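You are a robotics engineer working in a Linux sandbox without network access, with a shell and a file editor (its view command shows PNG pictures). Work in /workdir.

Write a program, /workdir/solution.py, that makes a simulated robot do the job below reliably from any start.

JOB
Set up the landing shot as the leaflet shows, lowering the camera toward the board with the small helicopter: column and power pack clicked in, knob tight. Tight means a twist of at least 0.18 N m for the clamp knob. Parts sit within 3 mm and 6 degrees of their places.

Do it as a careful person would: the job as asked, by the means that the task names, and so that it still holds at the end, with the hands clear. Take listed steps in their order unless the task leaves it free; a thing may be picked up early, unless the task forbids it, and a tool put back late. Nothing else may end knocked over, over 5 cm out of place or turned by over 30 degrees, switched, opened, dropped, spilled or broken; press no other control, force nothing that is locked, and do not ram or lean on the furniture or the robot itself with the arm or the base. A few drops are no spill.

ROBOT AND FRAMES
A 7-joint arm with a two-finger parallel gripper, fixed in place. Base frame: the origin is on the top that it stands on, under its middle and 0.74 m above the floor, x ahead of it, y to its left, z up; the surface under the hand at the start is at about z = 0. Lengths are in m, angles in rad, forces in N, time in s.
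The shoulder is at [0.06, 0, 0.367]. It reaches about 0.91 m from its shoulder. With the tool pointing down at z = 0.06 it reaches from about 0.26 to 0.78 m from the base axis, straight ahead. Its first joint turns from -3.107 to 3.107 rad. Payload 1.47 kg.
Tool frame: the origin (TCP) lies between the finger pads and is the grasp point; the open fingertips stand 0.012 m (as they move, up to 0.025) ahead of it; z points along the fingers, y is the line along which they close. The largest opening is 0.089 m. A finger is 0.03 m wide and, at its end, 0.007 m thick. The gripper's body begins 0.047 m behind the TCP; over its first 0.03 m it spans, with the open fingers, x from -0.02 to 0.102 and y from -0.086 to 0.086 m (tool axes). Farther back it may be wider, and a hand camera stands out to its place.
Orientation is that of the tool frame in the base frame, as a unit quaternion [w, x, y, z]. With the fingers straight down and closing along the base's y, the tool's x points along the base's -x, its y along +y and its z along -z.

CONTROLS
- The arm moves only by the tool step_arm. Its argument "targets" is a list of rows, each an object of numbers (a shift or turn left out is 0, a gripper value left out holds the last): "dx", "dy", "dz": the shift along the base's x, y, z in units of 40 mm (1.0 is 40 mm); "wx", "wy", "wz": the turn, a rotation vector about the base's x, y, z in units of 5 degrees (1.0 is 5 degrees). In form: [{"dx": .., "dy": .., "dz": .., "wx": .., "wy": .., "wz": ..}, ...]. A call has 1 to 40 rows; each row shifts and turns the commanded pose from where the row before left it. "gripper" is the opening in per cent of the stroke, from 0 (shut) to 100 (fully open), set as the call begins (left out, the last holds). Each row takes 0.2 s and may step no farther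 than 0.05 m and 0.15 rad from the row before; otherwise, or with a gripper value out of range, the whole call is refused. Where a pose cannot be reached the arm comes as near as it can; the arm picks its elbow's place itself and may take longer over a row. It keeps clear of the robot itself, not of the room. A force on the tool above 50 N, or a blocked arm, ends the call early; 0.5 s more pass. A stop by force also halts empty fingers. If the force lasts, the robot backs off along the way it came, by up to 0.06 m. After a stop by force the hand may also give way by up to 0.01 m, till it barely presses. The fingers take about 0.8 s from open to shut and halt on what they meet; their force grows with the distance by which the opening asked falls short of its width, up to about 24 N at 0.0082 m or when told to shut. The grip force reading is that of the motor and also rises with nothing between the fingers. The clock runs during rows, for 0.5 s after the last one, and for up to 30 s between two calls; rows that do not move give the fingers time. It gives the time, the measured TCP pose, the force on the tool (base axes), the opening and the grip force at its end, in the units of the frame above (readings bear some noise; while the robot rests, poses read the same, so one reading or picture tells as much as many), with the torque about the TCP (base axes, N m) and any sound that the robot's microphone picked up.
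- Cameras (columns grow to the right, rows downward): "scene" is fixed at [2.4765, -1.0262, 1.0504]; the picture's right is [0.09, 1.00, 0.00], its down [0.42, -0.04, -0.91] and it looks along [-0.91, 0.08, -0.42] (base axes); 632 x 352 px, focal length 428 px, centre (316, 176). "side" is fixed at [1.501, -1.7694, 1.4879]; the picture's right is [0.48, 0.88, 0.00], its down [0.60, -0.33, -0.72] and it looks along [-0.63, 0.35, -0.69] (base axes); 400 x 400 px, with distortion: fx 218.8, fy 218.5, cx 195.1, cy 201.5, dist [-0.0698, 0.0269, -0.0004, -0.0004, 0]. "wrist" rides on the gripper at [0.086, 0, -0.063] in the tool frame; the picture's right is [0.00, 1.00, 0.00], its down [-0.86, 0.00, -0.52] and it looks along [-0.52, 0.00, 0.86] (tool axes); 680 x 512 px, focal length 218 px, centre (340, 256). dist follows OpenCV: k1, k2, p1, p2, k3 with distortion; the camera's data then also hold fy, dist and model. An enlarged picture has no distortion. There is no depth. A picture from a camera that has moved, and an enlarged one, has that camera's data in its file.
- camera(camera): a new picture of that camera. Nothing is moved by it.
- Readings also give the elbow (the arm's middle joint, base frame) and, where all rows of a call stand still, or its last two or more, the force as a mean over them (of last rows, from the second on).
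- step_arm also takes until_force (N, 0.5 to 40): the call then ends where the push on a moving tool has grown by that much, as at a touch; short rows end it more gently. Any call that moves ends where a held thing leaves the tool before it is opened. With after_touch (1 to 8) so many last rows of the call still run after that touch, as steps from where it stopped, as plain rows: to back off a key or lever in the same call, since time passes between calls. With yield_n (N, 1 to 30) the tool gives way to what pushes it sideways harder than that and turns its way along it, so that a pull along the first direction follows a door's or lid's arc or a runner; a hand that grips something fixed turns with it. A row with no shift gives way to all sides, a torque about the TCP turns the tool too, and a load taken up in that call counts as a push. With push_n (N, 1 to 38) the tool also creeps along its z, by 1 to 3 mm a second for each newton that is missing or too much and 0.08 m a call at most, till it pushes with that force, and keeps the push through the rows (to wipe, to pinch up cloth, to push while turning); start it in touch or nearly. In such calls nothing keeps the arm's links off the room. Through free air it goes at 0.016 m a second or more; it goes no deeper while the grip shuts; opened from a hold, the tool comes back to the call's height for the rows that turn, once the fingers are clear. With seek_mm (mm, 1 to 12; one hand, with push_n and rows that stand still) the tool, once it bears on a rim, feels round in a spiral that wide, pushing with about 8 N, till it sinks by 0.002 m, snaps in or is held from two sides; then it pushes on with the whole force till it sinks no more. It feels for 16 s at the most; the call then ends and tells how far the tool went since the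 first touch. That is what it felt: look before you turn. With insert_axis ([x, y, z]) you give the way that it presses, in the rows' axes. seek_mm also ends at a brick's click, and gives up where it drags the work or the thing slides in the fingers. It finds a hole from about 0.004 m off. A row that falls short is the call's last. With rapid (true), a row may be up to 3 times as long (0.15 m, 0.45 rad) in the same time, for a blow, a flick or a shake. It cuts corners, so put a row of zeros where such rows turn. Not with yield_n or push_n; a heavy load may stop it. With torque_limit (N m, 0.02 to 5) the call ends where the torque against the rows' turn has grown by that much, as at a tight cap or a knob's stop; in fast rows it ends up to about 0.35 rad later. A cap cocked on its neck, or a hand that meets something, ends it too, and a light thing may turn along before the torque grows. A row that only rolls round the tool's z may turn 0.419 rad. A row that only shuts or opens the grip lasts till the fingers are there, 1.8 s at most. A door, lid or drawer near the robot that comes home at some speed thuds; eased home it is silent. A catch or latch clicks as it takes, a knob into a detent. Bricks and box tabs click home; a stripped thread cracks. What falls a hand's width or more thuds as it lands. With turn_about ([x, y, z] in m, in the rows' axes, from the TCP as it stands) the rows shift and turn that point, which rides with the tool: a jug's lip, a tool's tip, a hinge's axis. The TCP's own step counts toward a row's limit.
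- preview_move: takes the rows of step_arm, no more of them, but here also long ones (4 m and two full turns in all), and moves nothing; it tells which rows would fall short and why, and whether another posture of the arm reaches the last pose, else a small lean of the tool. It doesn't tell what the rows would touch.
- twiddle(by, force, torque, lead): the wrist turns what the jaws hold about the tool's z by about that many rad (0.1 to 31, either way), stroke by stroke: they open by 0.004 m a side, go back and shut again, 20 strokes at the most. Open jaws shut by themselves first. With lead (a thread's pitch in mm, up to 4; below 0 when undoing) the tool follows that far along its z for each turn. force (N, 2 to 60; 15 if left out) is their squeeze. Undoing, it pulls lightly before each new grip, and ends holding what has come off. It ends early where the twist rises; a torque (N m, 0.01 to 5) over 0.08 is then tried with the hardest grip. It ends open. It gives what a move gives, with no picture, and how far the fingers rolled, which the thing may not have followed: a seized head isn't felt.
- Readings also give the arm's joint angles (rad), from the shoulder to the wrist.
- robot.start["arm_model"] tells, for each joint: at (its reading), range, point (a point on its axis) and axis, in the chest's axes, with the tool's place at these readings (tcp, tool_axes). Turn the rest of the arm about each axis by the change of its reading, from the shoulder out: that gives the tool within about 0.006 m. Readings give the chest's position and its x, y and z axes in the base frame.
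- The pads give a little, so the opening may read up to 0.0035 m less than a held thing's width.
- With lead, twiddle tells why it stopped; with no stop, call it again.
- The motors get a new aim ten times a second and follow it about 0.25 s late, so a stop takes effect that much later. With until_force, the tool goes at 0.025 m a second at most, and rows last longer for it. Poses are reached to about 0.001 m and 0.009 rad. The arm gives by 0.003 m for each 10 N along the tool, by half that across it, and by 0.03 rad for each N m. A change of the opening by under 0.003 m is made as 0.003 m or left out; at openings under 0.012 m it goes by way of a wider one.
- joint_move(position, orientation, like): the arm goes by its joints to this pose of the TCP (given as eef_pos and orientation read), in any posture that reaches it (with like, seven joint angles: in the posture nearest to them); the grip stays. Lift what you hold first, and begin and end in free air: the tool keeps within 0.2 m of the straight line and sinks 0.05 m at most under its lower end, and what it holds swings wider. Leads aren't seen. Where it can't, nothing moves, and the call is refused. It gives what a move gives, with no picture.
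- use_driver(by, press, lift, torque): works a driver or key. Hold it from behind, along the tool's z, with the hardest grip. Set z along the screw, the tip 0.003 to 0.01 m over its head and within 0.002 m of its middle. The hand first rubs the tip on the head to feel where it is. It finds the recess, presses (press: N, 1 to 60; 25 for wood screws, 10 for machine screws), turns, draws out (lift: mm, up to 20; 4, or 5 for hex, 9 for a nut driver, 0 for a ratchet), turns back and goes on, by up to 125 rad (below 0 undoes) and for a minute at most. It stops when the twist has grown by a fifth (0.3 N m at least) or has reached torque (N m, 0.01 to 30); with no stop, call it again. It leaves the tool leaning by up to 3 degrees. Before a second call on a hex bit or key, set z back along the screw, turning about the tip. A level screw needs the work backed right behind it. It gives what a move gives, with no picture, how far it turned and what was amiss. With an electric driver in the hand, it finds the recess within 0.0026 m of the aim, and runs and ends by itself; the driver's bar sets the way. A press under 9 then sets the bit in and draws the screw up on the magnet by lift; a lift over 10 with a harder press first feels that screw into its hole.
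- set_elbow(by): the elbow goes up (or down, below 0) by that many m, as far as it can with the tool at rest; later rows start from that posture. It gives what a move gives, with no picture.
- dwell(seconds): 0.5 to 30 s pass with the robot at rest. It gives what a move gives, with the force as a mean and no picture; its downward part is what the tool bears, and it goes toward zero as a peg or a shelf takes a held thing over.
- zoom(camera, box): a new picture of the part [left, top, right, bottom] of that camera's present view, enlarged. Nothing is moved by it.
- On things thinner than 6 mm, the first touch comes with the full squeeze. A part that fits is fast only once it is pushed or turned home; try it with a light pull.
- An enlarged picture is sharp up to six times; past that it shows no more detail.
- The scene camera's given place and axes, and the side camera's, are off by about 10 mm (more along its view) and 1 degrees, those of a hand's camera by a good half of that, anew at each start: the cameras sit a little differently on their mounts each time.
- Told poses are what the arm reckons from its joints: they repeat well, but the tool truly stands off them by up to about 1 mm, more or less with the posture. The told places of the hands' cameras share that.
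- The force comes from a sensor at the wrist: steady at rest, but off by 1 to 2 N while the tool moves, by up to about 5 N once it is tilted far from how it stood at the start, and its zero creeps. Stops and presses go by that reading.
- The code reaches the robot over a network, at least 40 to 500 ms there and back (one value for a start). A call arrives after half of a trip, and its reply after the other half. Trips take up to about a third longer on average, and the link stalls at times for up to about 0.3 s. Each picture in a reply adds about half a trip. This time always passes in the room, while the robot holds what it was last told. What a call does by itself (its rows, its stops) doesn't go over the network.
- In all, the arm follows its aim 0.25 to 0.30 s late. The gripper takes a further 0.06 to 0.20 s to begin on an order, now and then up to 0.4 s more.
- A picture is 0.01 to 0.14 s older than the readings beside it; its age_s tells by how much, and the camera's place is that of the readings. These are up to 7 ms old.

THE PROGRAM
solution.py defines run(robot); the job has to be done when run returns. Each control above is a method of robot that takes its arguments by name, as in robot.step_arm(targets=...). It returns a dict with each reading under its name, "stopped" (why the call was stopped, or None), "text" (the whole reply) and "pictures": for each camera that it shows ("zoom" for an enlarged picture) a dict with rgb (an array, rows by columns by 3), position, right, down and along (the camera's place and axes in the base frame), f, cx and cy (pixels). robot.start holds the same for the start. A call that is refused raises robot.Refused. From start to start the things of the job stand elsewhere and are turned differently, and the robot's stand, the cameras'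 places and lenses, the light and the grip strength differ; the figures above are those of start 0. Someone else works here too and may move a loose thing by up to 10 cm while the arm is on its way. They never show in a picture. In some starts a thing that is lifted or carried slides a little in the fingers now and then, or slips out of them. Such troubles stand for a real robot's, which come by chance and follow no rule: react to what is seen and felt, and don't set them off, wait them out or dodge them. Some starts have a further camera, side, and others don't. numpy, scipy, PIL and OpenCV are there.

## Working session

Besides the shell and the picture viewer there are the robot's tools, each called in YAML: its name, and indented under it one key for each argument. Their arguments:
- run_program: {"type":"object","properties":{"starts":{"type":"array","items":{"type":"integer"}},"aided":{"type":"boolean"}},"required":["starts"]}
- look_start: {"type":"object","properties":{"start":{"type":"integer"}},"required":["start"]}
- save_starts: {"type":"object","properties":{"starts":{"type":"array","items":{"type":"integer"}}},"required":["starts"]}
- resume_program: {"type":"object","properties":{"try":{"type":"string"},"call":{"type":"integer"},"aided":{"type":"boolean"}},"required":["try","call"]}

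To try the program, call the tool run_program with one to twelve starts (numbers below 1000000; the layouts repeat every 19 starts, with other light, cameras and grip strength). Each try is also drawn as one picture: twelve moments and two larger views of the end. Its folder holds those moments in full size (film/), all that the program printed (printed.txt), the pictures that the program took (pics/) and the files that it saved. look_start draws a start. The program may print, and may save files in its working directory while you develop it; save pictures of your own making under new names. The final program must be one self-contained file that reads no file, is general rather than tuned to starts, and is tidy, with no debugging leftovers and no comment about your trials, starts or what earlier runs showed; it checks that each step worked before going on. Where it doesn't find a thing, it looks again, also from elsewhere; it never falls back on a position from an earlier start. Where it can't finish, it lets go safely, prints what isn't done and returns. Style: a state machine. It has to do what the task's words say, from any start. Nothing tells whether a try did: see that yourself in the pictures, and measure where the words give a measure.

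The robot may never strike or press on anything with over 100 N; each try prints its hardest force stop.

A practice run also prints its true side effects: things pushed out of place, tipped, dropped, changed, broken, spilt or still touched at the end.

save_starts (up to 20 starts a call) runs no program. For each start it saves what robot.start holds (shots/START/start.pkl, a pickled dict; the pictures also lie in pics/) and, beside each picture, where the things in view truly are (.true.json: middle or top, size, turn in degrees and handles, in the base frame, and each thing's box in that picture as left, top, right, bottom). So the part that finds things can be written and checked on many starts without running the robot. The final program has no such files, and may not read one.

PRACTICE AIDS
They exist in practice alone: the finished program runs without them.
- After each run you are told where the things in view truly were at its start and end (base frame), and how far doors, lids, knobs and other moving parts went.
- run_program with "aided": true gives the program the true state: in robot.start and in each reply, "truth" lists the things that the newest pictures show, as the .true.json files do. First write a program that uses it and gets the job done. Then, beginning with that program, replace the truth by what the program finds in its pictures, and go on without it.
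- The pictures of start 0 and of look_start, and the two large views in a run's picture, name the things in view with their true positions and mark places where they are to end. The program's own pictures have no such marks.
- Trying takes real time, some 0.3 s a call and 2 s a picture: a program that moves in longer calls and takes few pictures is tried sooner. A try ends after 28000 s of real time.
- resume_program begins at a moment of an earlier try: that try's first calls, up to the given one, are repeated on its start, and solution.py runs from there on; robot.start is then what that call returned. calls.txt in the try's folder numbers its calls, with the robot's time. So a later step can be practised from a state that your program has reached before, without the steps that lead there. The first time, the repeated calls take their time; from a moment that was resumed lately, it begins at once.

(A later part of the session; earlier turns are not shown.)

```bash
cd /workdir && cat src/50_motion.py src/55_grasp.py
```

```text
# -------------------------------------------------------------- kinematics
class Kinematics:
    """Forward and inverse kinematics for many poses at once, from the robot's own arm model."""

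    def __init__(self, start):
        model, chest = start['arm_model'], np.array(start['chest position'])
        self.at = np.array(model['at'])
        self.lo, self.hi = np.array(model['range']).T
        self.point, self.axis = np.array(model['point']) + chest, unit(np.array(model['axis']))
        self.tool = frame(Rot.from_matrix(np.array(model['tool_axes']).T).as_matrix(), model['tcp'] + chest)
        self.cross = np.cross(np.eye(3), self.axis[:, None])
        self.bends = np.linspace(3.1, 0.42, 60)
        span = self.forward(np.outer(self.bends, np.eye(7)[3]))[1][:, 4] - self.point[1]
        self.spans, self.leans = norm(span), np.arctan2(span[:, 0], span[:, 2])

    def forward(self, q):
        """Tool poses, points on the joints' axes and those axes for rows of joint angles."""
        d = np.atleast_2d(q) - self.at
        R, t = np.broadcast_to(np.eye(3), (len(d), 3, 3)), np.zeros((len(d), 3))
        points, axes = np.empty((2, len(d), 7, 3))
        sin, versine = np.sin(d)[..., None, None], 1 - np.cos(d)[..., None, None]
        for j, K in enumerate(self.cross):
            points[:, j], axes[:, j] = R @ self.point[j] + t, R @ self.axis[j]
            R = R @ (np.eye(3) + sin[:, j] * K + versine[:, j] * (K @ K))
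            t = points[:, j] - R @ self.point[j]
        T = np.tile(np.eye(4), (len(d), 1, 1))
        T[:, :3, :3], T[:, :3, 3] = R, t
        return T @ self.tool, points, axes

    def inverse(self, goals, q, rounds=20, margin=0.06):
        """Damped least squares from the seeds q; gives the angles and which rows reached their goal."""
        lo, hi = self.lo + margin, self.hi - margin
        q = np.clip(np.atleast_2d(q), lo, hi)
        goals, live = np.broadcast_to(goals, (len(q), 4, 4)), np.arange(len(q))
        for _ in range(rounds):
            T, points, axes = self.forward(q[live])
            spin = Rot.from_matrix(goals[live, :3, :3] @ T[:, :3, :3].transpose(0, 2, 1)).as_rotvec()
            miss = np.hstack([goals[live, :3, 3] - T[:, :3, 3], 0.3 * spin])
            J = np.concatenate([np.cross(axes, T[:, None, :3, 3] - points), 0.3 * axes], 2).transpose(0, 2, 1)
            off = norm(miss) > 2e-4
            live, miss, J = live[off], miss[off], J[off]
            if not len(live):
                break
            size = norm(miss)[:, None]
            miss, damping = miss * np.minimum(1, 0.12 / size), (1e-5 + 0.02 * np.minimum(size, 0.1))[..., None]
            for _ in range(2):
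                Jt = J.transpose(0, 2, 1)
                dq = (Jt @ np.linalg.solve(J @ Jt + damping * np.eye(6), miss[..., None]))[..., 0]
                J = J * ~(((q[live] <= lo) & (dq < 0)) | ((q[live] >= hi) & (dq > 0)))[:, None]
            q[live] = np.clip(q[live] + dq, lo, hi)
        return q, ~np.isin(np.arange(len(q)), live)

    def seeds(self, goals):
        """For each goal, rough postures with the elbow up or to a side and the wrist either way."""
        out = []
        span = apply(goals, (0, 0, -0.247)) - self.point[1]
        reach = np.hypot(span[:, 0], span[:, 1])
        span[:, :2] *= (1 - 0.04 / np.maximum(reach, 0.08))[:, None]
        for swing in (0, 0.7, -0.7):
            q = np.zeros((len(goals), 7))
            q[:, 2], q[:, 3] = swing, np.interp(norm(span), self.spans, self.bends)
            q[:, 1] = np.arctan2(norm(span[:, :2]), span[:, 2]) - np.interp(norm(span), self.spans, self.leans)
            wrist = self.forward(q)[1][:, 4] - self.point[1]
            q[:, 0] = np.arctan2(span[:, 1], span[:, 0]) - np.arctan2(wrist[:, 1], wrist[:, 0])
            M = self.forward(q)[0][:, :3, :3].transpose(0, 2, 1) @ goals[:, :3, :3]
            for way in (1, -1):
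                q[:, 4] = np.arctan2(-way * M[:, 1, 2], -way * M[:, 0, 2])
                q[:, 5] = way * np.arccos(np.clip(M[:, 2, 2], -1, 1))
                q[:, 6] = np.arctan2(-way * M[:, 2, 1], way * M[:, 2, 0])
                out.append(q.copy())
        return np.stack(out, 1)

    def strain(self, q):
        """How awkward postures are: near the joints' ends, stretched out or with the elbow swung aside."""
        room = np.minimum(q - self.lo, self.hi - q)
        return ((np.maximum(0, 1 - room / 0.45) ** 2).sum(-1) + np.maximum(0, 1.1 - q[..., 3])
                + 0.15 * np.abs(q[..., 2]) + 0.05 * np.abs(q[..., 4]) + 0.3 * (q[..., 5] < 0.25))


# ---------------------------------------------------------------- planning
def clearance(spheres, boxes):
    """The least gap between each set of spheres (..., n, 4) and the boxes, up to 0.05."""
    points, radii = spheres[..., :3].reshape(-1, 3), spheres[..., 3].ravel()
    gap = np.full(len(points), 0.05)
    for T, half, rounded in boxes:
        span = np.abs(T[:3, :3]) @ half + 0.05
        near = np.nonzero(np.abs(points[:, 0] - T[0, 3]) - radii < span[0])[0]
        near = near[(np.abs(points[near, 1:] - T[1:3, 3]) - radii[near, None] < span[1:]).all(1)]
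        if len(near):
            local = np.abs((points[near] - T[:3, 3]) @ T[:3, :3])
            out = np.column_stack([norm(local[:, :2]) - half[0], local[:, 2] - half[2]]) if rounded else local - half
            gap[near] = np.minimum(gap[near], norm(np.maximum(out, 0)) + np.minimum(out.max(1), 0) - radii[near])
    return gap.reshape(spheres.shape[:-1]).min(-1)


def lowest(T, spheres):
    """The height of the lowest point of spheres that ride on one pose or on each of a stack of poses."""
    return (T[..., 2, :3] @ spheres[:, :3].T - spheres[:, 3]).min(-1) + T[..., 2, 3]


def placed(T, boxes):
    return [(T @ pose, half, rounded) for pose, half, rounded in boxes]


def carried(T, spheres):
    """Spheres (n, 4) carried by one pose or by each of a stack of poses."""
    centres = apply(T, spheres[:, :3])
    return np.concatenate([centres, np.broadcast_to(spheres[:, 3:], centres.shape[:-1] + (1,))], -1)


class Planner:
    """Finds clear postures and clear ways between them."""

    def __init__(self, start):
        self.kin = Kinematics(start)
        self.random = np.random.default_rng(0)

    def gaps(self, q, boxes, load=None):
        """For rows of joint angles, the least gap of the arm's links and of the spheres riding on the tool."""
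        T, points, axes = self.kin.forward(q)
        shoulder, elbow, wrist, flange = points[:, 1], points[:, 3], points[:, 4], T[:, :3, 3] - 0.247 * T[:, :3, 2]
        links = [(wrist - s * axes[:, 4], r) for s, r in ((0, 0.062), (0.07, 0.068), (0.15, 0.066), (0.23, 0.066))]
        links += [(wrist + s * axes[:, 5], 0.052) for s in (-0.04, 0.04)]
        links += [((wrist + flange) / 2, 0.056), (elbow, 0.1), (elbow / 2 + (wrist - 0.23 * axes[:, 4]) / 2, 0.075)]
        spheres = np.stack([np.column_stack([centre, np.full(len(T), r)]) for centre, r in links], 1)
        gap = np.minimum(clearance(spheres, boxes), (spheres[..., 2] - spheres[..., 3]).min(1))
        if load is not None:
            spheres = carried(T, load)
            gap = np.minimum(gap, clearance(spheres, boxes))
            for share in (0.3, 0.65, 1):
                upper_arm = shoulder + share * (elbow - shoulder)
                gap = np.minimum(gap, (norm(spheres[..., :3] - upper_arm[:, None]) - spheres[..., 3]).min(1) - 0.085)
        return gap

    def postures(self, tracks, boxes, near=None):
        """For each track of tool poses (n, k, 4, 4), the best posture at its first pose from which the
        arm follows all of it with its links clear, and that posture's cost (infinite without one)."""
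        seeds = self.kin.seeds(tracks[:, -1])
        if near is not None:
            seeds = np.concatenate([seeds, np.broadcast_to(near, (len(seeds), 1, 7))], 1)
        n, m = seeds.shape[:2]
        q, cost, live = seeds.reshape(-1, 7), np.zeros(n * m), np.arange(n * m)
        for k in reversed(range(tracks.shape[1])):
            if len(live):
                new, good = self.kin.inverse(tracks[live // m, k], q[live])
                if k < tracks.shape[1] - 1:
                    good &= np.abs(new - q[live]).max(1) < 0.9
                gap = self.gaps(new, boxes)
                cost[live] = np.maximum(cost[live], self.kin.strain(new) + np.maximum(0, 1 - gap / 0.04))
                q[live] = new
                live = live[good & (gap > 0.005)]
        if near is not None:
            cost += 0.04 * np.abs(q - near).sum(1)
        cost = np.where(np.isin(np.arange(n * m), live), cost, np.inf).reshape(n, m)
        best = cost.argmin(1)
        return q.reshape(n, m, 7)[np.arange(n), best], cost.min(1)

    def route(self, start, goal, boxes, load, floor, margin=0.035):
        """Joint waypoints from start to goal that keep the load above a floor, and everything clear by a
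        margin that narrows only close to the two ends."""
        ends = np.array([start, goal])
        room = np.minimum(self.gaps(ends, boxes, load) - 0.003, margin)
        floor = min(floor, lowest(self.kin.forward(ends)[0], load).min()) - 0.01
        weights = np.array([1, 1, 0.7, 0.7, 0.4, 0.4, 0.2])

        def clear(q):
            away = norm((q[:, None] - ends) * weights)
            return ((self.gaps(q, boxes, load) > np.minimum((room + 0.06 * away).min(1), margin))
                    & (lowest(self.kin.forward(q)[0], load) > floor))

        def joined(a, b):
            steps = int(norm((b - a) * weights) / 0.025) + 2
            return clear(np.linspace(a, b, steps)).all()

        if joined(start, goal):
            return [goal]
        trees = [[(start, None)], [(goal, None)]]
        raised = [self.raised(q, height) for height in (0.08, 0.16, 0.26) for q in ends]
        for attempt in range(600):
            aim = raised.pop(0) if raised else self.detour(start, goal, attempt)
            if not clear(aim[None])[0]:
                continue
            links = []
            for tree in trees:
                nearest = sorted(tree, key=lambda node: norm((node[0] - aim) * weights))[:2]
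                parent = next((node for node in nearest if joined(node[0], aim)), None)
                if parent is not None:
                    tree.append((aim, parent))
                    links.append(parent)
            if len(links) == 2:
                way = self.ancestry(links[0])[::-1] + [aim] + self.ancestry(links[1])
                short = [0]
                while short[-1] < len(way) - 1:
                    here = short[-1]
                    short.append(next((k for k in range(len(way) - 1, here + 1, -1) if joined(way[here], way[k])),
                                      here + 1))
                return [way[k] for k in short[1:]]
        raise Trouble('no clear way for the arm')

    def raised(self, q, height):
        return self.kin.inverse(shift(0, 0, height) @ self.kin.forward(q)[0][0], q)[0][0]

    def detour(self, start, goal, attempt):
        q = start + self.random.uniform(-0.1, 1.1) * (goal - start)
        q = q + self.random.normal(size=7) * min(0.15 + 0.01 * attempt, 0.8)
        return self.raised(q, self.random.uniform(0, 0.25))

    @staticmethod
    def ancestry(node):
        return [node[0]] + (Planner.ancestry(node[1]) if node[1] is not None else [])


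# --------------------------------------------------------------- the robot
ROW_KEYS, ROW_UNITS = ('dx', 'dy', 'dz', 'wx', 'wy', 'wz'), np.repeat([0.04, np.radians(5)], 3)


class Arm:
    """The robot's controls in terms of poses, and its latest readings."""

    def __init__(self, robot):
        self.robot, self.mount, self.tone, self.clicks = robot, CAMERA_IN_TOOL, None, 0
        self.focal = None
        self.read(robot.start)

    def read(self, reply):
        w, x, y, z = reply['orientation']
        self.pose = frame(Rot.from_quat([x, y, z, w]).as_matrix(), reply['eef_pos'])
        self.q, self.width = np.array(reply['joint angles']), reply['width']
        self.force = np.array(reply.get('mean force', reply['contact_force']))
        self.stopped, self.text = reply['stopped'], reply['text']
        self.clicks += 'snap' in str(reply.get('heard'))
        self.aim = self.pose

    def call(self, control, **arguments):
        try:
            return getattr(self.robot, control)(**arguments)
        except self.robot.Refused as refusal:
            raise Refusal(str(refusal))

    @staticmethod
    def rows(move, spin, step):
        count = int(max(1, np.ceil(norm(move) / step), np.ceil(norm(spin) / 0.1)))
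        return [dict(zip(ROW_KEYS, (np.r_[move, spin] / ROW_UNITS / count).tolist()))] * count

    def step(self, rows, **options):
        """Run rows, and keep track of the commanded pose, about which the tool's own scatters."""
        for first in range(0, len(rows), 40):
            aim, some = self.aim, rows[first:first + 40]
            self.read(self.call('step_arm', targets=some, **options))
            if self.stopped:
                return False
            total = np.array([sum(row.get(key, 0) for row in some) for key in ROW_KEYS]) * ROW_UNITS
            aim = frame(turn(*total[3:]) @ aim[:3, :3], aim[:3, 3] + total[:3])
            miss = np.r_[self.pose[:3, 3] - aim[:3, 3], rotation_between(aim, self.pose)]
            if norm(miss[:3]) < 0.005 and 'push_n' not in options:
                miss *= 0.25 * total.any()
                self.aim = frame(turn(*miss[3:]) @ aim[:3, :3], aim[:3, 3] + miss[:3])
        return True

    def move_by(self, move, spin=(0, 0, 0), step=0.02, **options):
        """A straight move; tells whether it ran to its end."""
        return self.step(self.rows(move, spin, step), **options)

    def move_to(self, T, step=0.02, **options):
        return self.move_by(T[:3, 3] - self.aim[:3, 3], rotation_between(self.aim, T), step, **options)

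    def go_to(self, T, step=0.02, **options):
        """A straight move through what should be free air."""
        if not self.move_to(T, step, **options):
            raise Trouble(f'the arm was stopped: {self.stopped}')

    def can_move_to(self, T):
        rows = self.rows(T[:3, 3] - self.pose[:3, 3], rotation_between(self.pose, T), 0.02)
        return 'fall short' not in self.call('preview_move', targets=rows[:40])['text']

    def swing_to(self, T, q):
        x, y, z, w = Rot.from_matrix(T[:3, :3]).as_quat().tolist()
        self.read(self.call('joint_move', position=T[:3, 3].tolist(), orientation=[w, x, y, z], like=q.tolist()))
        if self.stopped:
            raise Trouble(f'the arm was stopped: {self.stopped}')
        self.aim = T

    def set_opening(self, width):
        if width == 0 or abs(width - self.width) > 0.002:
            self.step([{}], gripper=float(np.clip(100 * width / STROKE, 0, 100)))

    def rest(self):
        """Stand still for a moment; gives the mean force."""
        self.step([{}] * 3)
        return self.force

    def look(self, points=None, border=0.008):
        """A picture of the hand camera; with points, enlarged to them and a border round them."""
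        if points is not None:
            local = apply(inv(self.pose @ self.mount), points)
            depth = np.maximum(local[:, 2:], 0.02)
            uv = self.focal * local[:, :2] / depth + (340, 256)
            low, high = (uv - self.focal * border / depth).min(0), (uv + self.focal * border / depth).max(0)
            half = max(57, *((high - low) / 2 * (1, 4 / 3))) * np.array([1, 0.753])
            if half[0] < 310:
                middle = np.clip((low + high) / 2, half, (680, 512) - half)
                reply = self.call('zoom', camera='wrist', box=np.r_[middle - half, middle + half].astype(int).tolist())
                return View(reply['pictures']['zoom'], self.pose, self.mount, self.width, self.tone)
        view = View(self.call('camera', camera='wrist')['pictures']['wrist'], self.pose, self.mount, self.width)
        self.focal, self.tone = view.f, view.tone
        return view



# ------------------------------------------------------------------ grasps
BACK_OFF = shift(0, 0, -0.055)
CARRY_HEIGHT = 0.085
LEAST_SLACK = 0.008


def over(tools, spheres, rise=0., height=CARRY_HEIGHT):
    """The tool poses lifted by rise, and further till what rides on them is at this height."""
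    lifted = np.array(tools)
    lifted[..., 2, 3] += np.maximum(rise, height - lowest(lifted, spheres))
    return lifted


def widest_opening(tool, width, boxes):
    """The roomiest opening round a part of this width with which the hand slides clear of the boxes."""
    for slack in (0.022, 0.016, 0.012):
        opening = min(width + slack, STROKE)
        if hand_gaps(tool[None], width, slack, boxes)[0] > 0.0025 and lowest(tool, hand_spheres(opening)) > 0.001:
            return opening
    return width + LEAST_SLACK


def hand_gaps(tools, width, slack, boxes):
    """How clear of the boxes the hand stays as it slides in to these poses with some slack, and shuts."""
    gap = clearance(carried(tools, hand_spheres(width)), boxes)
    for back in (0, 0.012, 0.03, 0.055):
        live = gap > 0
        spheres = carried(tools[live] @ shift(0, 0, -back), hand_spheres(min(width + slack, STROKE)))
        gap[live] = np.minimum(gap[live], clearance(spheres, boxes))
    return gap


class Grasps:
    """The ways to hold one part, as tool poses in its frame. A family shares a grip and an attitude."""

    def __init__(self, part, planner):
        self.part, self.planner, self.shunned, self.margin = part, planner, [], 0.0015
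        families = [family for grip in part.grips for family in self.families(grip) if len(family[0])]
        self.poses, self.widths, self.cost, self.depth, self.aside = map(np.concatenate, zip(*families))
        self.family = np.repeat(np.arange(len(families)), [len(family[0]) for family in families])
        self.aside += 2.5 * np.maximum(0, 0.5 - unit(apply(self.poses, CAMERA_IN_TOOL[:3, 3]))[:, 2])
        if part is KNOB:
            self.aside[(self.poses[:, 2, 2] > -0.999) | (norm(self.poses[:, :2, 3]) > 1e-4)] = np.inf

    def families(self, grip):
        part, centre, tip = self.part, grip.points.mean(0), fingertip(grip.width)
        down = -UP if abs(grip.axis[2]) < 0.99 else np.array([1., 0, 0])
        z = unit(down - (down @ grip.axis) * grip.axis)
        upright = np.column_stack([np.cross(grip.axis, z), grip.axis, z])
        ends = np.array(list(itertools.product(np.arange(-12, 13) * 0.005, [0], np.arange(-24, 33) * 0.002)))
        flips = (0, np.pi) if part.folds == 1 or abs(grip.axis[2]) > 0.99 else (0,)
        for lean, flip in itertools.product(np.arange(24) * np.pi / 12, flips):
            R = upright @ turn(0, lean, 0) @ turn(0, 0, flip)
            spots = (grip.points[::1 + len(grip.points) // 80] - centre) @ R
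            behind = ends[:, None, 2] - spots[:, 2]
            inside = np.minimum(0.015 - np.abs(spots[:, 0] - ends[:, None, 0]), np.minimum(behind, 0.03 - behind))
            held = np.clip(inside / 0.003, 0, 1)
            good = np.nonzero(held.sum(1) >= grip.share * held.sum(1).max())[0]
            contact = held[good] @ spots / held[good].sum(1, keepdims=True)
            lever = norm((contact - (part.balance - centre) @ R)[:, ::2])
            cost = (0.8 * (1 - held[good].sum(1) / held.sum(1).max()) + part.weight * lever / 0.06
                    + 20 * np.abs(contact[:, 0] - ends[good, 0]) + 10 * np.abs(ends[good, 2] - contact[:, 2] - 0.012))
            poses = np.tile(frame(R), (len(good), 1, 1))
            poses[:, :3, 3] = centre + (ends[good] - (0, 0, tip)) @ R.T
            rows = [np.nonzero(ends[good, 2] == depth)[0] for depth in np.unique(ends[good, 2])]
            order = np.unique([row[k] for row in rows for k in (0, cost[row].argmin(), len(row) // 2, -1)])
            order = order[clearance(carried(poses[order], hand_spheres(grip.width)[PAD_SPHERES:]), part.boxes) > 0.002]
            yield (poses[order], np.full(len(order), grip.width), cost[order], ends[good[order], 2],
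                   25 * norm((centre + contact[order] @ R.T)[:, :2]) * (part.bearer is not None))

    def only(self, pose, width):
        """The one grasp that the hand has."""
        hold = copy.copy(self)
        hold.poses, hold.widths, hold.margin, hold.shunned = pose[None], np.array([width]), 0., []
        hold.cost, hold.depth, hold.aside, hold.family = np.zeros((4, 1), int)
        return hold

    def over_table(self, poses):
        """Tool poses (grasp, pose) for the part at these poses, and their costs with only the table in the way."""
        tools = poses @ self.poses[:, None]
        lean = np.arccos(np.clip(-tools[..., 2, 2], -1, 1))
        cost = np.where(lean < 1.62, 0.7 * lean ** 2 + 2 * np.abs(tools[..., 2, 1]), np.inf)
        for width in np.unique(self.widths):
            rows = self.widths == width
            height = np.minimum(*(lowest(tools[rows], hand_spheres(width + slack)) for slack in (0, 0.02)))
            cost[rows] += np.where(height > 0.8 * self.margin, np.maximum(0, 0.5 - height / 0.006), np.inf)
        return tools, cost

    def rate(self, poses, boxes, rise, wanted=True):
        """The cost of each wanted grasp (rows) with the part at each pose (columns); infinite where the hand
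        or the arm can't slide in, shut and lift the part by rise."""
        tools, cost = self.over_table(poses)
        cost[~np.broadcast_to(wanted, len(cost))] = np.inf
        for width in np.unique(self.widths):
            i, j = np.nonzero(np.isfinite(cost) & (self.widths == width)[:, None])
            gap = hand_gaps(tools[i, j], width, LEAST_SLACK, boxes)
            cost[i, j] += np.where(gap > self.margin, 1.5 * np.maximum(0, 1 - gap / 0.009) ** 2, np.inf)
        i, j = np.nonzero(np.isfinite(cost))
        if len(i):
            group = np.unique(self.family[i] * len(poses) + j, return_inverse=True)[1]
            order = np.lexsort((self.depth[i], group))
            first = np.searchsorted(group[order], np.arange(group.max() + 1))
            shallow, deep = order[first], order[np.r_[first[1:], len(order)] - 1]
            strain = self.postures(tools[i[deep], j[deep]], boxes, rise)[1][group]
            shallow = shallow[np.isinf(strain[shallow])]
            if len(shallow):
                strain[shallow] = self.postures(tools[i[shallow], j[shallow]], boxes, rise)[1]
            cost[i, j] += strain
            for T in self.shunned:
                like = (np.abs(tools[i, j, :3, :3] - T[:3, :3]).max((1, 2)) < 0.3)
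                cost[i, j] += 1.5 * (like & (norm(tools[i, j, :3, 3] - T[:3, 3]) < 0.06))
        return cost

    def postures(self, tools, boxes, rise, order=1, near=None):
        """Postures and costs for sliding in to these tool poses and lifting, or in the opposite order."""
        backed, hand = tools @ BACK_OFF, hand_spheres(0.05)
        track = [over(backed, hand), backed, tools, over(tools, hand, rise)]
        return self.planner.postures(np.stack(track[::order], 1), boxes, near)

    def plan(self, here, home, boxes, spots, regrasp=1.6):
        """The best grasp of the part lying at here, as its index and the part's twin that it is for, and the
        poses on the table at which to set the part down, if it can't well be taken straight home."""
        part = self.part
        pick = self.rate(here @ part.twins, boxes, 0.06)
        finish = self.rate(home @ part.twins, boxes, part.depth + 0.03).min(1) + self.aside
        stances = [self.over_table(stance @ part.twins)[1] for stance in part.stances]
        on_table = np.array([cost.min(1) for cost in stances]).T
        unsteady = np.array([0. if stance is part.stances[0] else 0.8 for stance in part.stances])
        onward = np.full(len(stances), np.inf)
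        for _ in range(3):
            by_table = regrasp + on_table + unsteady + onward
            after = self.cost + np.minimum(finish, by_table.min(1))
            onward = (on_table + after[:, None]).min(0)
        direct, staged = pick.min(1) + self.cost + finish, (pick.min(1) + self.cost)[:, None] + by_table
        for _ in range(8):
            best, k = np.unravel_index(staged.argmin(), staged.shape)
            if staged[best, k] >= direct.min():
                break
            useful = on_table[:, k] + after < onward[k] + 0.7
            stage = self.stage(best, part.stances[k], stances[k].argmin(1), useful, after, boxes, spots)
            if stage is not None:
                return best, part.twins[pick[best].argmin()], stage
            staged[self.family == self.family[best], k] = np.inf
        if np.isinf(direct.min()):
            raise Trouble(f'no way to grasp the {part.name}')
        return direct.argmin(), part.twins[pick[direct.argmin()].argmin()], None

    def stage(self, grasp, stance, twin_for, useful, after, boxes, spots):
        """The pose in a stance at which the part is best set down with one grasp and taken with a useful other."""
        twins, best = self.part.twins, (np.inf, None)
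        for rank, spot in enumerate(spots):
            poses = np.array([flat(*spot[:2], yaw) @ stance for yaw in np.arange(12) * np.pi / 6])
            down = self.rate(poses @ twins[twin_for[grasp]], boxes, 0.06, np.arange(len(after)) == grasp)[grasp]
            up = np.min([(self.rate(poses @ twins[k], boxes, 0.06, useful & (twin_for == k)) + after[:, None]).min(0)
                         for k in np.unique(twin_for[useful])], axis=0)
            body = clearance(carried(poses, self.part.spheres), boxes)
            cost = np.where(body > 0.012, down + up + 0.2 * rank - 10 * body, np.inf)
            if cost.min() < best[0]:
                best = (cost.min(), poses[cost.argmin()] @ twins[twin_for[grasp]])
        return best[1]
```

```bash
cd /workdir && cat src/60_pilot.py src/70_spotter.py; cat dev/log.py dev/mk.sh dev/tr.sh dev/build.sh dev/lib.py dev/t5.py dev/sub.py
```

```text
class Scene:
    """What is known of the table, and the floor above which the hand is safe from what is not known."""

    def __init__(self):
        self.board = self.leaflet = None
        self.parts, self.lost_at, self.floor = {}, {}, 0.29
        self.spots = np.array([(x, y, 0.) for x in np.arange(-0.8, 0.8, 0.025) for y in np.arange(-0.8, 0.8, 0.025)])
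        self.is_table = np.zeros(len(self.spots), bool)

    def boxes(self, but=None):
        boxes = list(STAND_BOXES)
        if self.board is not None:
            boxes += placed(self.board, BOARD_BOXES + WALL_BOXES)
            if self.leaflet is None:
                boxes += placed(self.board, [box(640, 300, 0, 280, 0, 270)])
        if self.leaflet is not None:
            boxes += placed(self.leaflet, LEAFLET_BOXES)
        return boxes + [b for part, T in self.parts.items() if part is not but for b in placed(T, part.boxes)]

    def bodies(self, but=None):
        fixed = [(STAND, np.eye(4)), (BOARD, self.board), (LEAFLET, self.leaflet)]
        loose = [(part.shape, T) for part, T in self.parts.items() if part is not but]
        return [(shape, T) for shape, T in fixed + loose if T is not None]

    def home(self, part):
        """Where the leaflet puts a part, going by where its bearer is."""
        return levelled((self.board if part.bearer is None else self.parts[part.bearer]) @ part.seat)

    def level(self, spot):
        """The height of what a thing at this spot rests on."""
        return GROUND / 1000 if (np.abs(apply(inv(self.board), spot)[:2]) < BOARD_BOXES[0][1][:2]).all() else 0.

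    def lose(self, part):
        self.lost_at[part] = apply(self.parts.pop(part), part.shape.middle)

    def missing(self):
        return [part for part in PARTS if part not in self.parts]

    def map_table(self, view):
        uv = view.project(self.spots)
        seen = view.contains(uv)
        self.is_table[seen] |= view.colours['table'][tuple(uv[seen].astype(int).T[::-1])]

    def free_spots(self, part, near):
        """Roomy places on the table for a part, within easy reach and not far from near, the best first."""
        outside = self.spots[~self.is_table]
        spots = np.array([spot for spot in self.spots[self.is_table & (np.abs(norm(self.spots) - 0.48) < 0.17)]
                          if norm(outside - spot).min() > 0.045]).reshape(-1, 3)
        ball = np.column_stack([spots + (0, 0, 0.02), np.full(len(spots), part.shape.radius + 0.03)])
        cost = -40 * clearance(ball[:, None], self.boxes(part)) + 4 * np.abs(norm(spots) - 0.48) + norm(spots - near)
        best = []
        for spot in spots[np.argsort(cost)]:
            if all(norm(spot - other) > 0.09 for other in best):
                best.append(spot)
        return best[:4]


ATTITUDES = np.array([frame(turn(lean * np.cos(way), lean * np.sin(way), 0) @ turn(0, 0, yaw) @ turn(0, np.pi, 0))
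                      for lean in (0, 0.3, 0.6, 0.9) for way in np.arange(8 if lean else 1) * np.pi / 4
                      for yaw in np.arange(12) * np.pi / 6])


class Pilot:
    """Takes the hand, and what it holds, through the free space of the scene."""

    def __init__(self, robot, scene):
        self.arm, self.planner, self.scene = Arm(robot), Planner(robot.start), scene
        self.held = self.in_hand = self.anchor = self.support = None
        self.handled = set()

    def load(self):
        spheres = hand_spheres(self.arm.width)
        return spheres if self.held is None else np.vstack([spheres, carried(self.in_hand, self.held.spheres)])

    def travel(self, T, q):
        """Go by the joints to the pose T in the posture q, in legs short enough to run as planned."""
        kin = self.planner.kin
        legs = self.planner.route(self.arm.q, q, self.scene.boxes(), self.load(), self.scene.floor)
        here = self.arm.q
        while legs:
            way = kin.forward(np.linspace(here, legs[0], 11))[0]
            path = way[:, :3, 3]
            if (norm(path - np.linspace(path[0], path[-1], 11)).max() < 0.1
                    and path[:, 2].min() > min(path[0, 2], path[-1, 2]) - 0.03):
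                try:
                    self.arm.swing_to(way[-1] if len(legs) > 1 else T, legs[0])
                    here = legs.pop(0)
                    continue
                except Refusal:
                    if np.abs(legs[0] - here).max() < 0.1:
                        raise
            legs.insert(0, (here + legs[0]) / 2)

    def face(self, point, distance, slant, unlike=()):
        """Bring the camera to see the point from about this far and this far off the vertical,
        with the hand turned otherwise than in the poses unlike."""
        boxes = self.scene.boxes()
        for scale in (1, 1.25, 1.6, 2.2):
            poses = ATTITUDES.copy()
            aim = apply(self.arm.mount, scale * distance * unit(np.array([0, -0.3, 1])))
            poses[:, :3, 3] = point - poses[:, :3, :3] @ aim
            rays = unit(apply(poses, self.arm.mount[:3, 3]) - point)
            cost = 2 * np.abs(np.arccos(rays[:, 2]) - slant)
            for T in unlike:
                cost += 0.6 * np.maximum(0, 1.4 - Rot.from_matrix(poses[:, :3, :3] @ T[:3, :3].T).magnitude())
                cost += 1.5 * np.maximum(0, 0.45 - norm(poses[:, 2, :3] - T[2, :3]))
            sight = point + rays[:, None] * np.linspace(0.05, scale * distance, 12)[:, None]
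            cost += 2 * (clearance(np.dstack([sight, np.full(sight.shape[:2], 0.01)]), boxes) < 0)
            free = (clearance(carried(poses, self.load()), boxes) > 0.025) & (lowest(poses, self.load()) > self.scene.floor)
            if free.any():
                q, strain = self.planner.postures(poses[free, None], boxes, self.arm.q)
                best = np.argmin(strain + cost[free])
                if strain[best] + cost[free][best] < 1.5 * scale:
                    return self.travel(poses[free][best], q[best])
        raise Trouble('no place to look from')

    def rise(self, least=0.):
        """Go straight up to carrying height."""
        top = over(self.arm.aim, self.load(), least)
        if top[2, 3] > self.arm.aim[2, 3] + 0.002:
            self.arm.go_to(top, 0.012)

    def slide_to(self, T):
        """Move the open hand in to a pose, minding any touch."""
        if not self.arm.move_to(T, 0.005, until_force=5) and not self.arm.move_to(T, 0.002, until_force=5):
            if norm(T[:3, 3] - self.arm.pose[:3, 3]) > 0.003:
                raise Trouble('the hand met something')

    def take(self, part, width):
        """Shut the fingers on a part that should be this wide between them."""
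        self.arm.set_opening(0)
        self.handled.add(part)
        if abs(self.arm.width + 0.0005 - width) > 0.004:
            self.arm.set_opening(max(width, self.arm.width) + LEAST_SLACK)
            raise Trouble(f'the fingers missed the {part.name}')
        self.held, self.in_hand = part, inv(self.arm.pose) @ self.scene.parts.pop(part)
        self.anchor, self.support = self.in_hand, 0.

    def is_holding(self):
        return self.held is not None and self.arm.width > 0.008

    def lift_out(self):
        """Raise the held part clear of whatever is under it."""
        for _ in range(5):
            self.rise(0.012)
            if clearance(carried(self.arm.pose, self.load()), self.scene.boxes()) > 0.01:
                break

    def back_out(self):
        """Draw the empty hand back if it is among things, and rise."""
        hand = carried(self.arm.pose, self.load())
        if min(clearance(hand, self.scene.boxes()), lowest(np.eye(4), hand) - 0.03) < 0.015:
            self.arm.move_to(self.arm.aim @ BACK_OFF, 0.008, until_force=15)
        self.rise()

    def lower(self, level, force):
        """Take the tool down toward a level till it meets this force; gives how far above the level it stays."""
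        arm = self.arm
        arm.move_by(-(arm.aim[2, 3] - level + 0.005) * UP, step=0.002, until_force=force)
        return arm.pose[2, 3] - level

    def release(self, T):
        """Let go of the held part at the pose T, slide back from it and rise."""
        arm, part = self.arm, self.held
        arm.set_opening(widest_opening(arm.pose, arm.width + 0.0015, self.scene.boxes()))
        self.scene.parts[part], self.held = T, None
        arm.go_to(arm.aim @ BACK_OFF, 0.008)
        self.rise()


LIKELY = 0.45
HOLDS = np.array([[(0.0007, 0.0004, 0.0007, 0.006, 0.015, 0.006), (0.006, 0.0004, 0.006, 0.01, 0.2, 0.01)],
                  [(0.001, 0.001, 0.0005, 0.015, 0.015, 0.08), (0.006, 0.002, 0.006, 0.1, 0.2, 0.1)]])
SLIDES = [(x, 0, z, 0, a, 0) for x, z in ((0, 0), (0, 0.008), (0.008, 0.004), (-0.008, 0.004)) for a in (0, 0.2, -0.2)]


class Spotter:
    """Keeps the scene, and the pose of what the hand holds, true to what the hand camera sees."""

    def __init__(self, pilot):
        self.pilot, self.arm, self.scene = pilot, pilot.arm, pilot.scene

    def scan(self, thorough=False):
        """From one wide picture, forget the parts that have left their places and look for the missing ones."""
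        scene, view = self.scene, self.arm.look()
        scene.map_table(view)
        for part, T in list(scene.parts.items()):
            if has_left(part, T, view, scene.bodies(part)):
                scene.lose(part)
        for colour in dict.fromkeys(part.colour for part in scene.missing()):
            for spot in list(strangers(view, scene.bodies(), colour))[:5]:
                wanted = [part for part in scene.missing() if part.colour == colour]
                taken = [b for part, T in scene.parts.items() for b in placed(T, part.boxes)]
                if wanted and clearance(np.array([[*spot[:2], 0.015, 0.]]), taken) > 0.002:
                    self.identify(wanted, spot + scene.level(spot) * UP, thorough)

    def identify(self, parts, spot, thorough):
        """Enter in the scene the one of these parts that lies near a spot, if any does."""
        view, found = self.arm.look(spot[None] + 0.02 * UP, max(part.shape.radius for part in parts) + 0.045), []
        for part in parts:
            usual = part.stances[:2 if part in (COLUMN, PACK) else 1]
            stances = part.stances if thorough or part in self.pilot.handled else usual
            reach = 0.065 if part.shape.radius > 0.04 else 0.035
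            found.append((*locate(part, view, spot, reach, self.scene.bodies(), stances), part))
        T, rated, part = max(found, key=lambda entry: entry[1])
        if rated > LIKELY:
            self.scene.parts[part] = T

    def relocate(self, part):
        """Measure a part anew where it was last seen, or forget it if it isn't about there."""
        old = self.scene.parts[part]
        spot = apply(old, part.shape.middle) * (1, 1, 0)
        view = self.arm.look(apply(old, part.shape.v), 0.02)
        T, rated = locate(part, view, spot, 0.02, self.scene.bodies(part), [shift(*-spot) @ old])
        if rated > LIKELY:
            self.scene.parts[part] = part.turned_like(T, old)
        else:
            self.scene.lose(part)

    def measure_held(self, view):
        """Find how the held part sits between the fingers: near where it was gripped, unless it has slid."""
        pilot, tool = self.pilot, self.arm.pose
        part, gripped, pivot = pilot.held, tool @ pilot.anchor, tool @ shift(0, 0, 0.008)
        firm, loose = HOLDS[int(part in BOULDERS)]

        def fitted(guess, sigma):
            return fit(part.shape, guess, [view], sigma, 0.005, self.scene.bodies(), pivot, part.blur)

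        T, support = fitted(gripped, firm)
        slides = SLIDES if support < max(0.55, pilot.support - 0.06) else SLIDES[:1]
        slid, better = max((fitted(pivot @ twist(np.array(slide)) @ inv(pivot) @ gripped, loose) for slide in slides),
                           key=lambda found: found[1])
        if better > support + 0.04:
            T, support, pilot.anchor = slid, better, inv(tool) @ part.turned_like(slid, gripped)
        if support < 0.4:
            raise Trouble(f'the {part.name} does not show in the hand')
        pilot.in_hand, pilot.support = inv(tool) @ part.turned_like(T, gripped), support

    def measure_seat(self, part, view, held=()):
        """Where a part's home appears in a view, or None if its bearer doesn't show."""
        scene, bearer, home = self.scene, part.bearer, self.scene.home(part)
        shape, T = (BOARD_CLOSE, scene.board) if bearer is None else (bearer.shape, scene.parts[bearer])
        others = [body for body in scene.bodies(bearer) if body[0] is not BOARD] + list(held)
        tilt, yaw = {BRACKET: (0.01, 0.02), CAMERA: (0.01, 0.03), COLUMN: (0.002, 0.01)}.get(bearer, (0.002, 0.003))
        sigma = np.array([0.002, 0.002, 0.0005, tilt, tilt, yaw])
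        seen, support = fit(shape, T, [view], sigma, 0.004, others, shift(*home[:3, 3] + part.depth * UP))
        return levelled(seen @ part.seat) if support > 0.4 else None

    def measure_placed(self, parts, point, distance, sides):
        """Look at placed parts from several sides and enter where they are, forgetting those that don't show."""
        scene, tried, views = self.scene, [], {part: [] for part in parts}
        for _ in range(sides):
            self.pilot.face(point, distance, 0.65, tried)
            tried.append(self.arm.pose)
            for part in parts:
                view = self.arm.look(apply(scene.parts[part], part.shape.v), 0.022)
                seat = self.measure_seat(part, view)
                if seat is not None:
                    view.pose = shift(*(scene.home(part) - seat)[:3, 3]) @ view.pose
                views[part].append(view)
        for part in parts:
            old, sigma = scene.parts[part], np.array([0.004, 0.004, 0.002, 0.03, 0.03, 0.15])
            T, support = fit(part.shape, old, views[part], sigma, 0.006, scene.bodies(part), blur=part.blur)
            scene.parts[part] = part.turned_like(T, scene.home(part))
            if support < LIKELY:
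                scene.lose(part)


# ---- dev logging
import pickle, time, functools, io, sys, traceback
np.set_printoptions(precision=1,suppress=True,linewidth=200)
DEV=dict(resume=None,stop=None,calls=0,t=0,truth={},n=0,state='')
NAMES={'black boulder':BLACK_BOULDER,'white boulder':WHITE_BOULDER,'small helicopter':HELICOPTER,'column':COLUMN,'camera bracket':BRACKET,'clamp knob':KNOB,'ring lamp':LAMP,'descent camera':CAMERA,'power pack':PACK}
_trace=open('trace.txt','w')
def log(*a): print(*a,file=_trace,flush=True)
def mm(v): return np.round(1000*np.asarray(v),1)
def dg(v): return np.round(np.degrees(v),1)
_call=Arm.call
def _c(self,control,**k):
    DEV['calls']+=1
    try: r=_call(self,control,**k)
    except Trouble as e: DEV['calls']-=1; log('   REFUSED',e,str(k)[:400],'from',self.q.tolist()); raise
    if control=='joint_move': log('   #%d'%DEV['calls'],'swing',mm(r['eef_pos']),np.round(r['joint angles'],2).tolist(),'off',round(np.abs(np.array(r['joint angles'])-k['like']).max(),2))
    tr=r.get('truth')
    if tr:
        for t in (tr['things'] if isinstance(tr,dict) else tr):
            if t['name'] in NAMES: DEV['truth'][NAMES[t['name']]]=t
    if 'time_s' in r: DEV['t']=r['time_s']
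    if 'eef_pos' in r and control not in('joint_move',) or r.get('stopped'):
        rows=k.get('targets',[]); tot=[40*sum(x.get(a,0) for x in rows) for a in('dx','dy','dz')]
        opt={a:(round(b,3) if isinstance(b,float) else b) for a,b in k.items() if a not in('targets','position','orientation','like')}
        known=('time_s','eef_pos','orientation','contact_force','ft_torque','width','finger_force','joint angles','elbow','chest','joints allow','mean force','truth')
        extra=' | '.join(l for l in r['text'].split('\n') if not l.startswith(known))[:400].replace('the force on the tool changed by as much as was asked; the commanded pose now lies on the row\'s line, as far along as the tool got','touch')
        log('   #%d'%DEV['calls'],control,len(rows),np.array(tot),opt or '','->',mm(r['eef_pos']),'F',np.array(r.get('mean force',r['contact_force'])),'T',mm(r['ft_torque']),'w',mm(r['width']),extra)
    return r
Arm.call=_c
def draw(view,bodies,others=()):
    im=view.rgb.copy()
    for shape,T in bodies:
        idx=view.visible_edges(shape,T,[b for b in list(bodies)+list(others) if b[0] is not shape])
        for u,v in view.project(apply(T,shape.points[idx])): cv2.circle(im,(int(u*16),int(v*16)),16,(255,0,255),-1,cv2.LINE_AA,4)
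    return im
_look=Arm.look
def _l(self,*a,**k):
    v=_look(self,*a,**k); DEV['n']+=1; DEV['view']=v; DEV['drawn']=[]
    v.name='v%03d_%s'%(DEV['n'],DEV['state'])
    pickle.dump(dict(png=cv2.imencode('.jpg',v.rgb,[1,97])[1],f=v.f,cx=v.c[0]+.5,cy=v.c[1]+.5,tool=v.tool,mount=self.mount,width=self.width,tone=v.tone,truth=list(DEV['truth'].values())),open(v.name+'.pkl','wb'))
    return v
Arm.look=_l
def overlay(shape,T):
    v=DEV['view']; DEV['drawn'].append((shape,T)); cv2.imwrite(v.name+'.jpg',draw(v,DEV['drawn'])[...,::-1])
_fit=fit
def fit(*a,**k):
    r=_fit(*a,**k); DEV['fit']=r; DEV.setdefault('sup',[]).append(round(r[1],2)); return r
_locate=locate
def locate(part,*a,**k):
    T,r=_locate(part,*a,**k); t=DEV['truth'].get(part)
    log('  locate',DEV['view'].name,part.name,round(r,2),'' if T is None or not t else 'err %s %s'%(mm(apply(T,part.shape.middle)-t['centre']),dg(yaw_of(flat(0,0,-np.radians(t['yaw']))@T)) if t['tilt']<5 else ''))
    if r>LIKELY: overlay(part.shape,T)
    return T,r
_mh=Spotter.measure_held
def _m(self,view,*a,**k):
    p=self.pilot; old=p.arm.pose@p.in_hand; DEV['sup']=[]
    try: r=_mh(self,view,*a,**k)
    finally:
        new=p.arm.pose@p.in_hand; t=DEV['truth'].get(p.held)
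        log('  held',view.name,'sup',DEV['sup'][0],max(DEV['sup']),len(DEV['sup']),'change',mm(new[:3,3]-old[:3,3]),dg(rotation_between(old,new)),'' if not t else 'err %s %s'%(mm(apply(new,p.held.shape.middle)-t['centre']),dg(yaw_of(flat(0,0,-np.radians(t['yaw']))@new)) if t['tilt']<5 else ''))
        overlay(p.held.shape,new)
    return r
Spotter.measure_held=_m
_ms=Spotter.measure_seat
def _s(self,part,view,*a,**k):
    old=self.scene.home(part)
    try: r=_ms(self,part,view,*a,**k)
    finally: overlay(BOARD_CLOSE if part.bearer is None else part.bearer.shape,DEV['fit'][0])
    log('  seat',view.name,'sup',DEV['sup'][-1],'' if r is None else 'change %s %s'%(mm(r[:3,3]-old[:3,3]),dg(rotation_between(old,r))[2]))
    return r
Spotter.measure_seat=_s
_mp=Spotter.measure_placed
def _p(self,parts,*a,**k):
    DEV['sup']=[]; r=_mp(self,parts,*a,**k); sc=self.scene
    for p,s in zip(parts,DEV['sup'][-len(parts):]):
        t=DEV['truth'].get(p); T=sc.parts.get(p)
        if T is None or p.bearer not in (None,*sc.parts): log('  placed',p.name,s,'LOST'); continue
        h=sc.home(p)
        log('  placed',p.name,s,'off',mm(T[:3,3]-h[:3,3]),dg(rotation_between(h,T)),'' if not t else 'err %s %s tilt %s'%(mm(apply(T,p.shape.middle)-t['centre']),dg(yaw_of(flat(0,0,-np.radians(t['yaw']))@T)),t['tilt']))
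    if T is not None: overlay(p.shape,T)
    return r
Spotter.measure_placed=_p
_lo=Pilot.lower
def _lw(self,*a,**k):
    r=_lo(self,*a,**k); log('  left',mm(r)); return r
Pilot.lower=_lw
class _P(pickle.Pickler):
    def persistent_id(s,o): return o.name if isinstance(o,Part) else None
class _U(pickle.Unpickler):
    def persistent_load(s,n): return next(p for p in PARTS if p.name==n)
def _state(job):
    return dict(job={k:v for k,v in vars(job).items() if k not in('robot','scene','pilot','arm','spotter','grasps')},scene=vars(job.scene),
        pilot={k:v for k,v in vars(job.pilot).items() if k not in('arm','planner','scene')},arm=dict(mount=job.arm.mount,tone=job.arm.tone,focal=job.arm.focal,clicks=job.arm.clicks,q=job.arm.q,aim=job.arm.aim,pose=job.arm.pose,width=job.arm.width))
class Halt(BaseException): pass
def _wrap(f):
    @functools.wraps(f)
    def g(job):
        part=job.part.name.replace(' ','-') if job.part else ''
        DEV['state']=f.__name__+'_'+part
        _P(open('s%03d_%s.pk'%(DEV['calls'],DEV['state']),'wb')).dump(_state(job))
        log('==',DEV['state'],'t',DEV['t'],'call',DEV['calls'],'cpu',round(time.process_time()))
        if DEV['stop'] and DEV['state'].startswith(DEV['stop']): raise Halt
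        try: return f(job)
        except Trouble as e: log('  TROUBLE',e); raise
    return g
for _n in 'find_board calibrate find_leaflet survey choose approach pick carry set_down align seat click tighten press release check inspect recover give_up'.split():
    if hasattr(Job,_n): setattr(Job,_n,_wrap(getattr(Job,_n)))
def run(robot):
    job=Job(robot); state=job.find_board
    if DEV['resume']:
        name,data=DEV['resume']; import base64,zlib
        s=_U(io.BytesIO(zlib.decompress(base64.b64decode(data)))).load()
        vars(job).update(s['job']); vars(job.scene).update(s['scene']); vars(job.pilot).update(s['pilot']); vars(job.arm).update({k:v for k,v in s['arm'].items() if k not in('q','pose','width','aim') or k=='aim' and norm(v[:3,3]-job.arm.pose[:3,3])<.002})
        DEV['calls']=int(name[1:].split('_')[0]); state=getattr(job,'_'.join(name.split('_')[1:-1]))
    try: job.run(state)
    except Halt: print('halted')
    except Exception: log(traceback.format_exc()); raise
    print('end t',DEV['t'],'calls',DEV['calls'],'cpu',round(time.process_time()),'troubles',job.troubles)
#!/bin/bash
# mk.sh [stop-state|-] [state pickle] [extra.py]
cd /workdir; rm -f /tmp/opt.py; touch /tmp/opt.py
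[ -n "$1" ] && [ "$1" != - ] && echo "DEV['stop']='$1'" >> /tmp/opt.py
[ -n "$2" ] && [ "$2" != - ] && python -c "
import base64,zlib,os,sys
f='$2'; print('DEV[\"resume\"]=(%r,%r)'%(os.path.basename(f)[:-3],base64.b64encode(zlib.compress(open(f,'rb').read())).decode()))" >> /tmp/opt.py
dev/build.sh dev/log.py /tmp/opt.py $3
#!/bin/bash
# tr.sh run [from-pattern] [v]
f=$(ls -d /workdir/runs/$1*/trace.txt | head -1)
if [ -n "$3" ]; then awk "/$2/,0" $f | cut -c1-230; else awk "/${2:-==}/,0" $f | awk '!/^   #/ || /stopped|heard|push_n|twiddle/' | grep -v -E "^== (choose|check|release|approach|pick|carry|align)|locate.*survey" | cut -c1-200; fi
#!/bin/bash
cd /workdir; cat src/*.py "$@" > solution.py; python -m py_compile solution.py && wc -l solution.py; rm -rf __pycache__
import glob as _g
for _f in sorted(_g.glob('/workdir/src/*.py')): exec(compile(open(_f).read(),_f,'exec'))
import pickle, json, glob, time, sys, os
np.set_printoptions(precision=4,suppress=True,linewidth=200)
def show(name,rgb): cv2.imwrite(name,np.ascontiguousarray(rgb[...,::-1]))
def draw(view, bodies, others=(), im=None, col=(255,0,255)):
    im=view.rgb.copy() if im is None else im
    for shape,T in bodies:
        idx=view.visible_edges(shape,T,[b for b in list(bodies)+list(others) if b[0] is not shape])
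        for u,v in view.project(apply(T,shape.points[idx])):
            cv2.circle(im,(int(u*16),int(v*16)),int(16*.8),col,-1,cv2.LINE_AA,4)
    return im
def label(im,s):
    im=np.ascontiguousarray(im); cv2.putText(im,str(s),(4,22),0,.7,(0,0,0),4); cv2.putText(im,str(s),(4,22),0,.7,(255,255,0),2); return im
def grid(ims,cols,sc=1,name='/workdir/pics/m.png'):
    ims=[cv2.resize(i,None,fx=sc,fy=sc,interpolation=cv2.INTER_AREA) for i in ims]
    while len(ims)%cols: ims.append(ims[0]*0)
    show(name,np.vstack([np.hstack(ims[i:i+cols]) for i in range(0,len(ims),cols)]))
def start_of(s): return pickle.load(open(f'/workdir/shots/{s}/start.pkl','rb'))
def truth_of(s):
    T={}
    for f in glob.glob(f'/workdir/shots/{s}/pics/*.true.json'):
        for t in json.load(open(f))['things']: T[t['name']]=t
    return T
class FakeRobot:
    def __init__(s,st): s.start=st
def ldv(f,mount=None):
    p=pickle.load(open(f,'rb')); p['rgb']=cv2.imdecode(p['png'],1)
    v=View(p,p['tool'],p['mount'] if mount is None else mount,p['width']); v.p=p
    tr=p.get('truth') or []
    if isinstance(tr,dict): tr=tr['things']
    v.truth={t['name']:t for t in tr}
    return v
NAMES={'black boulder':BLACK_BOULDER,'white boulder':WHITE_BOULDER,'small helicopter':HELICOPTER,'column':COLUMN,'camera bracket':BRACKET,'clamp knob':KNOB,'ring lamp':LAMP,'descent camera':CAMERA,'power pack':PACK}
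def true_pose(t):
    p=NAMES[t['name']]; R=turn(0,0,np.radians(t['yaw']))
    if t['tilt']>45: R=R@(turn(0,np.radians(t['tilt']),0) if p is COLUMN else turn(-np.radians(t['tilt']),0,0))
    mid=p.shape.middle*[1,1,1] if 'boulder' not in p.name else np.array([0,0,.015])
    return frame(R,t['centre'])@shift(*-mid)
class _U(pickle.Unpickler):
    def persistent_load(s,n): return next(p for p in PARTS if p.name==n)
def ldstate(f): return _U(open(glob.glob(f)[0],'rb')).load()
def ldv2(f):
    p=pickle.load(open(glob.glob(f)[0],'rb')); p['rgb']=cv2.imdecode(p['png'],1)
    v=View(p,p['tool'],p['mount'],p['width'],p['tone']); v.truth={NAMES[t['name']]:t for t in p['truth']}; v.name=os.path.basename(f)[:-4]; return v
exec(open('/workdir/dev/lib.py').read())
LAY=pickle.load(open('/workdir/dev/layouts.pkl','rb'))
pl=Planner(start_of(0)); t=time.time(); GR={p:Grasps(p,pl) for p in PARTS}; print(round(time.time()-t,1),[len(g.cost) for g in GR.values()])
def home(p,b): return (b if p.bearer is None else home(p.bearer,b))@p.seat
for s in [int(a) for a in sys.argv[1:]] or range(19):
    sc=Scene(); sc.board=LAY[s]['board']; sc.leaflet=LAY[s]['leaflet']; sc.parts={NAMES[n]:T for n,T in LAY[s]['parts'].items()}
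    loc=apply(inv(sc.board),sc.spots); sc.is_table=(loc[:,1]>-.42)&(loc[:,1]<.33)&(np.abs(loc[:,0])<.55)
    out='%2d'%s; t=time.time()
    for p in PARTS:
        if p in sc.parts:
            out+=' '+p.name[:3]
            for k in range(4):
                here=sc.parts[p]
                try: i,tw,stage=GR[p].plan(here,home(p,sc.board),sc.boxes(p),sc.free_spots(p,here[:3,3]))
                except Trouble: out+=' FAIL'; break
                G=GR[p].poses[i]; lean=lambda T:round(np.degrees(np.arccos(np.clip(-T[2,2],-1,1))))
                out+=' %d>%d'%(lean(here@tw@G),lean((home(p,sc.board) if stage is None else stage)@G))
                if stage is None: break
                sc.parts[p]=stage; out+='*'
            out+='|'
        sc.parts[p]=home(p,sc.board)
    print(out,round(time.time()-t),flush=True)
def sub(f,a,b,n=1):
    f='/workdir/src/'+f if not f.startswith('/') else f
    s=open(f).read(); assert s.count(a)==n,(f,a,s.count(a)); open(f,'w').write(s.replace(a,b))
```

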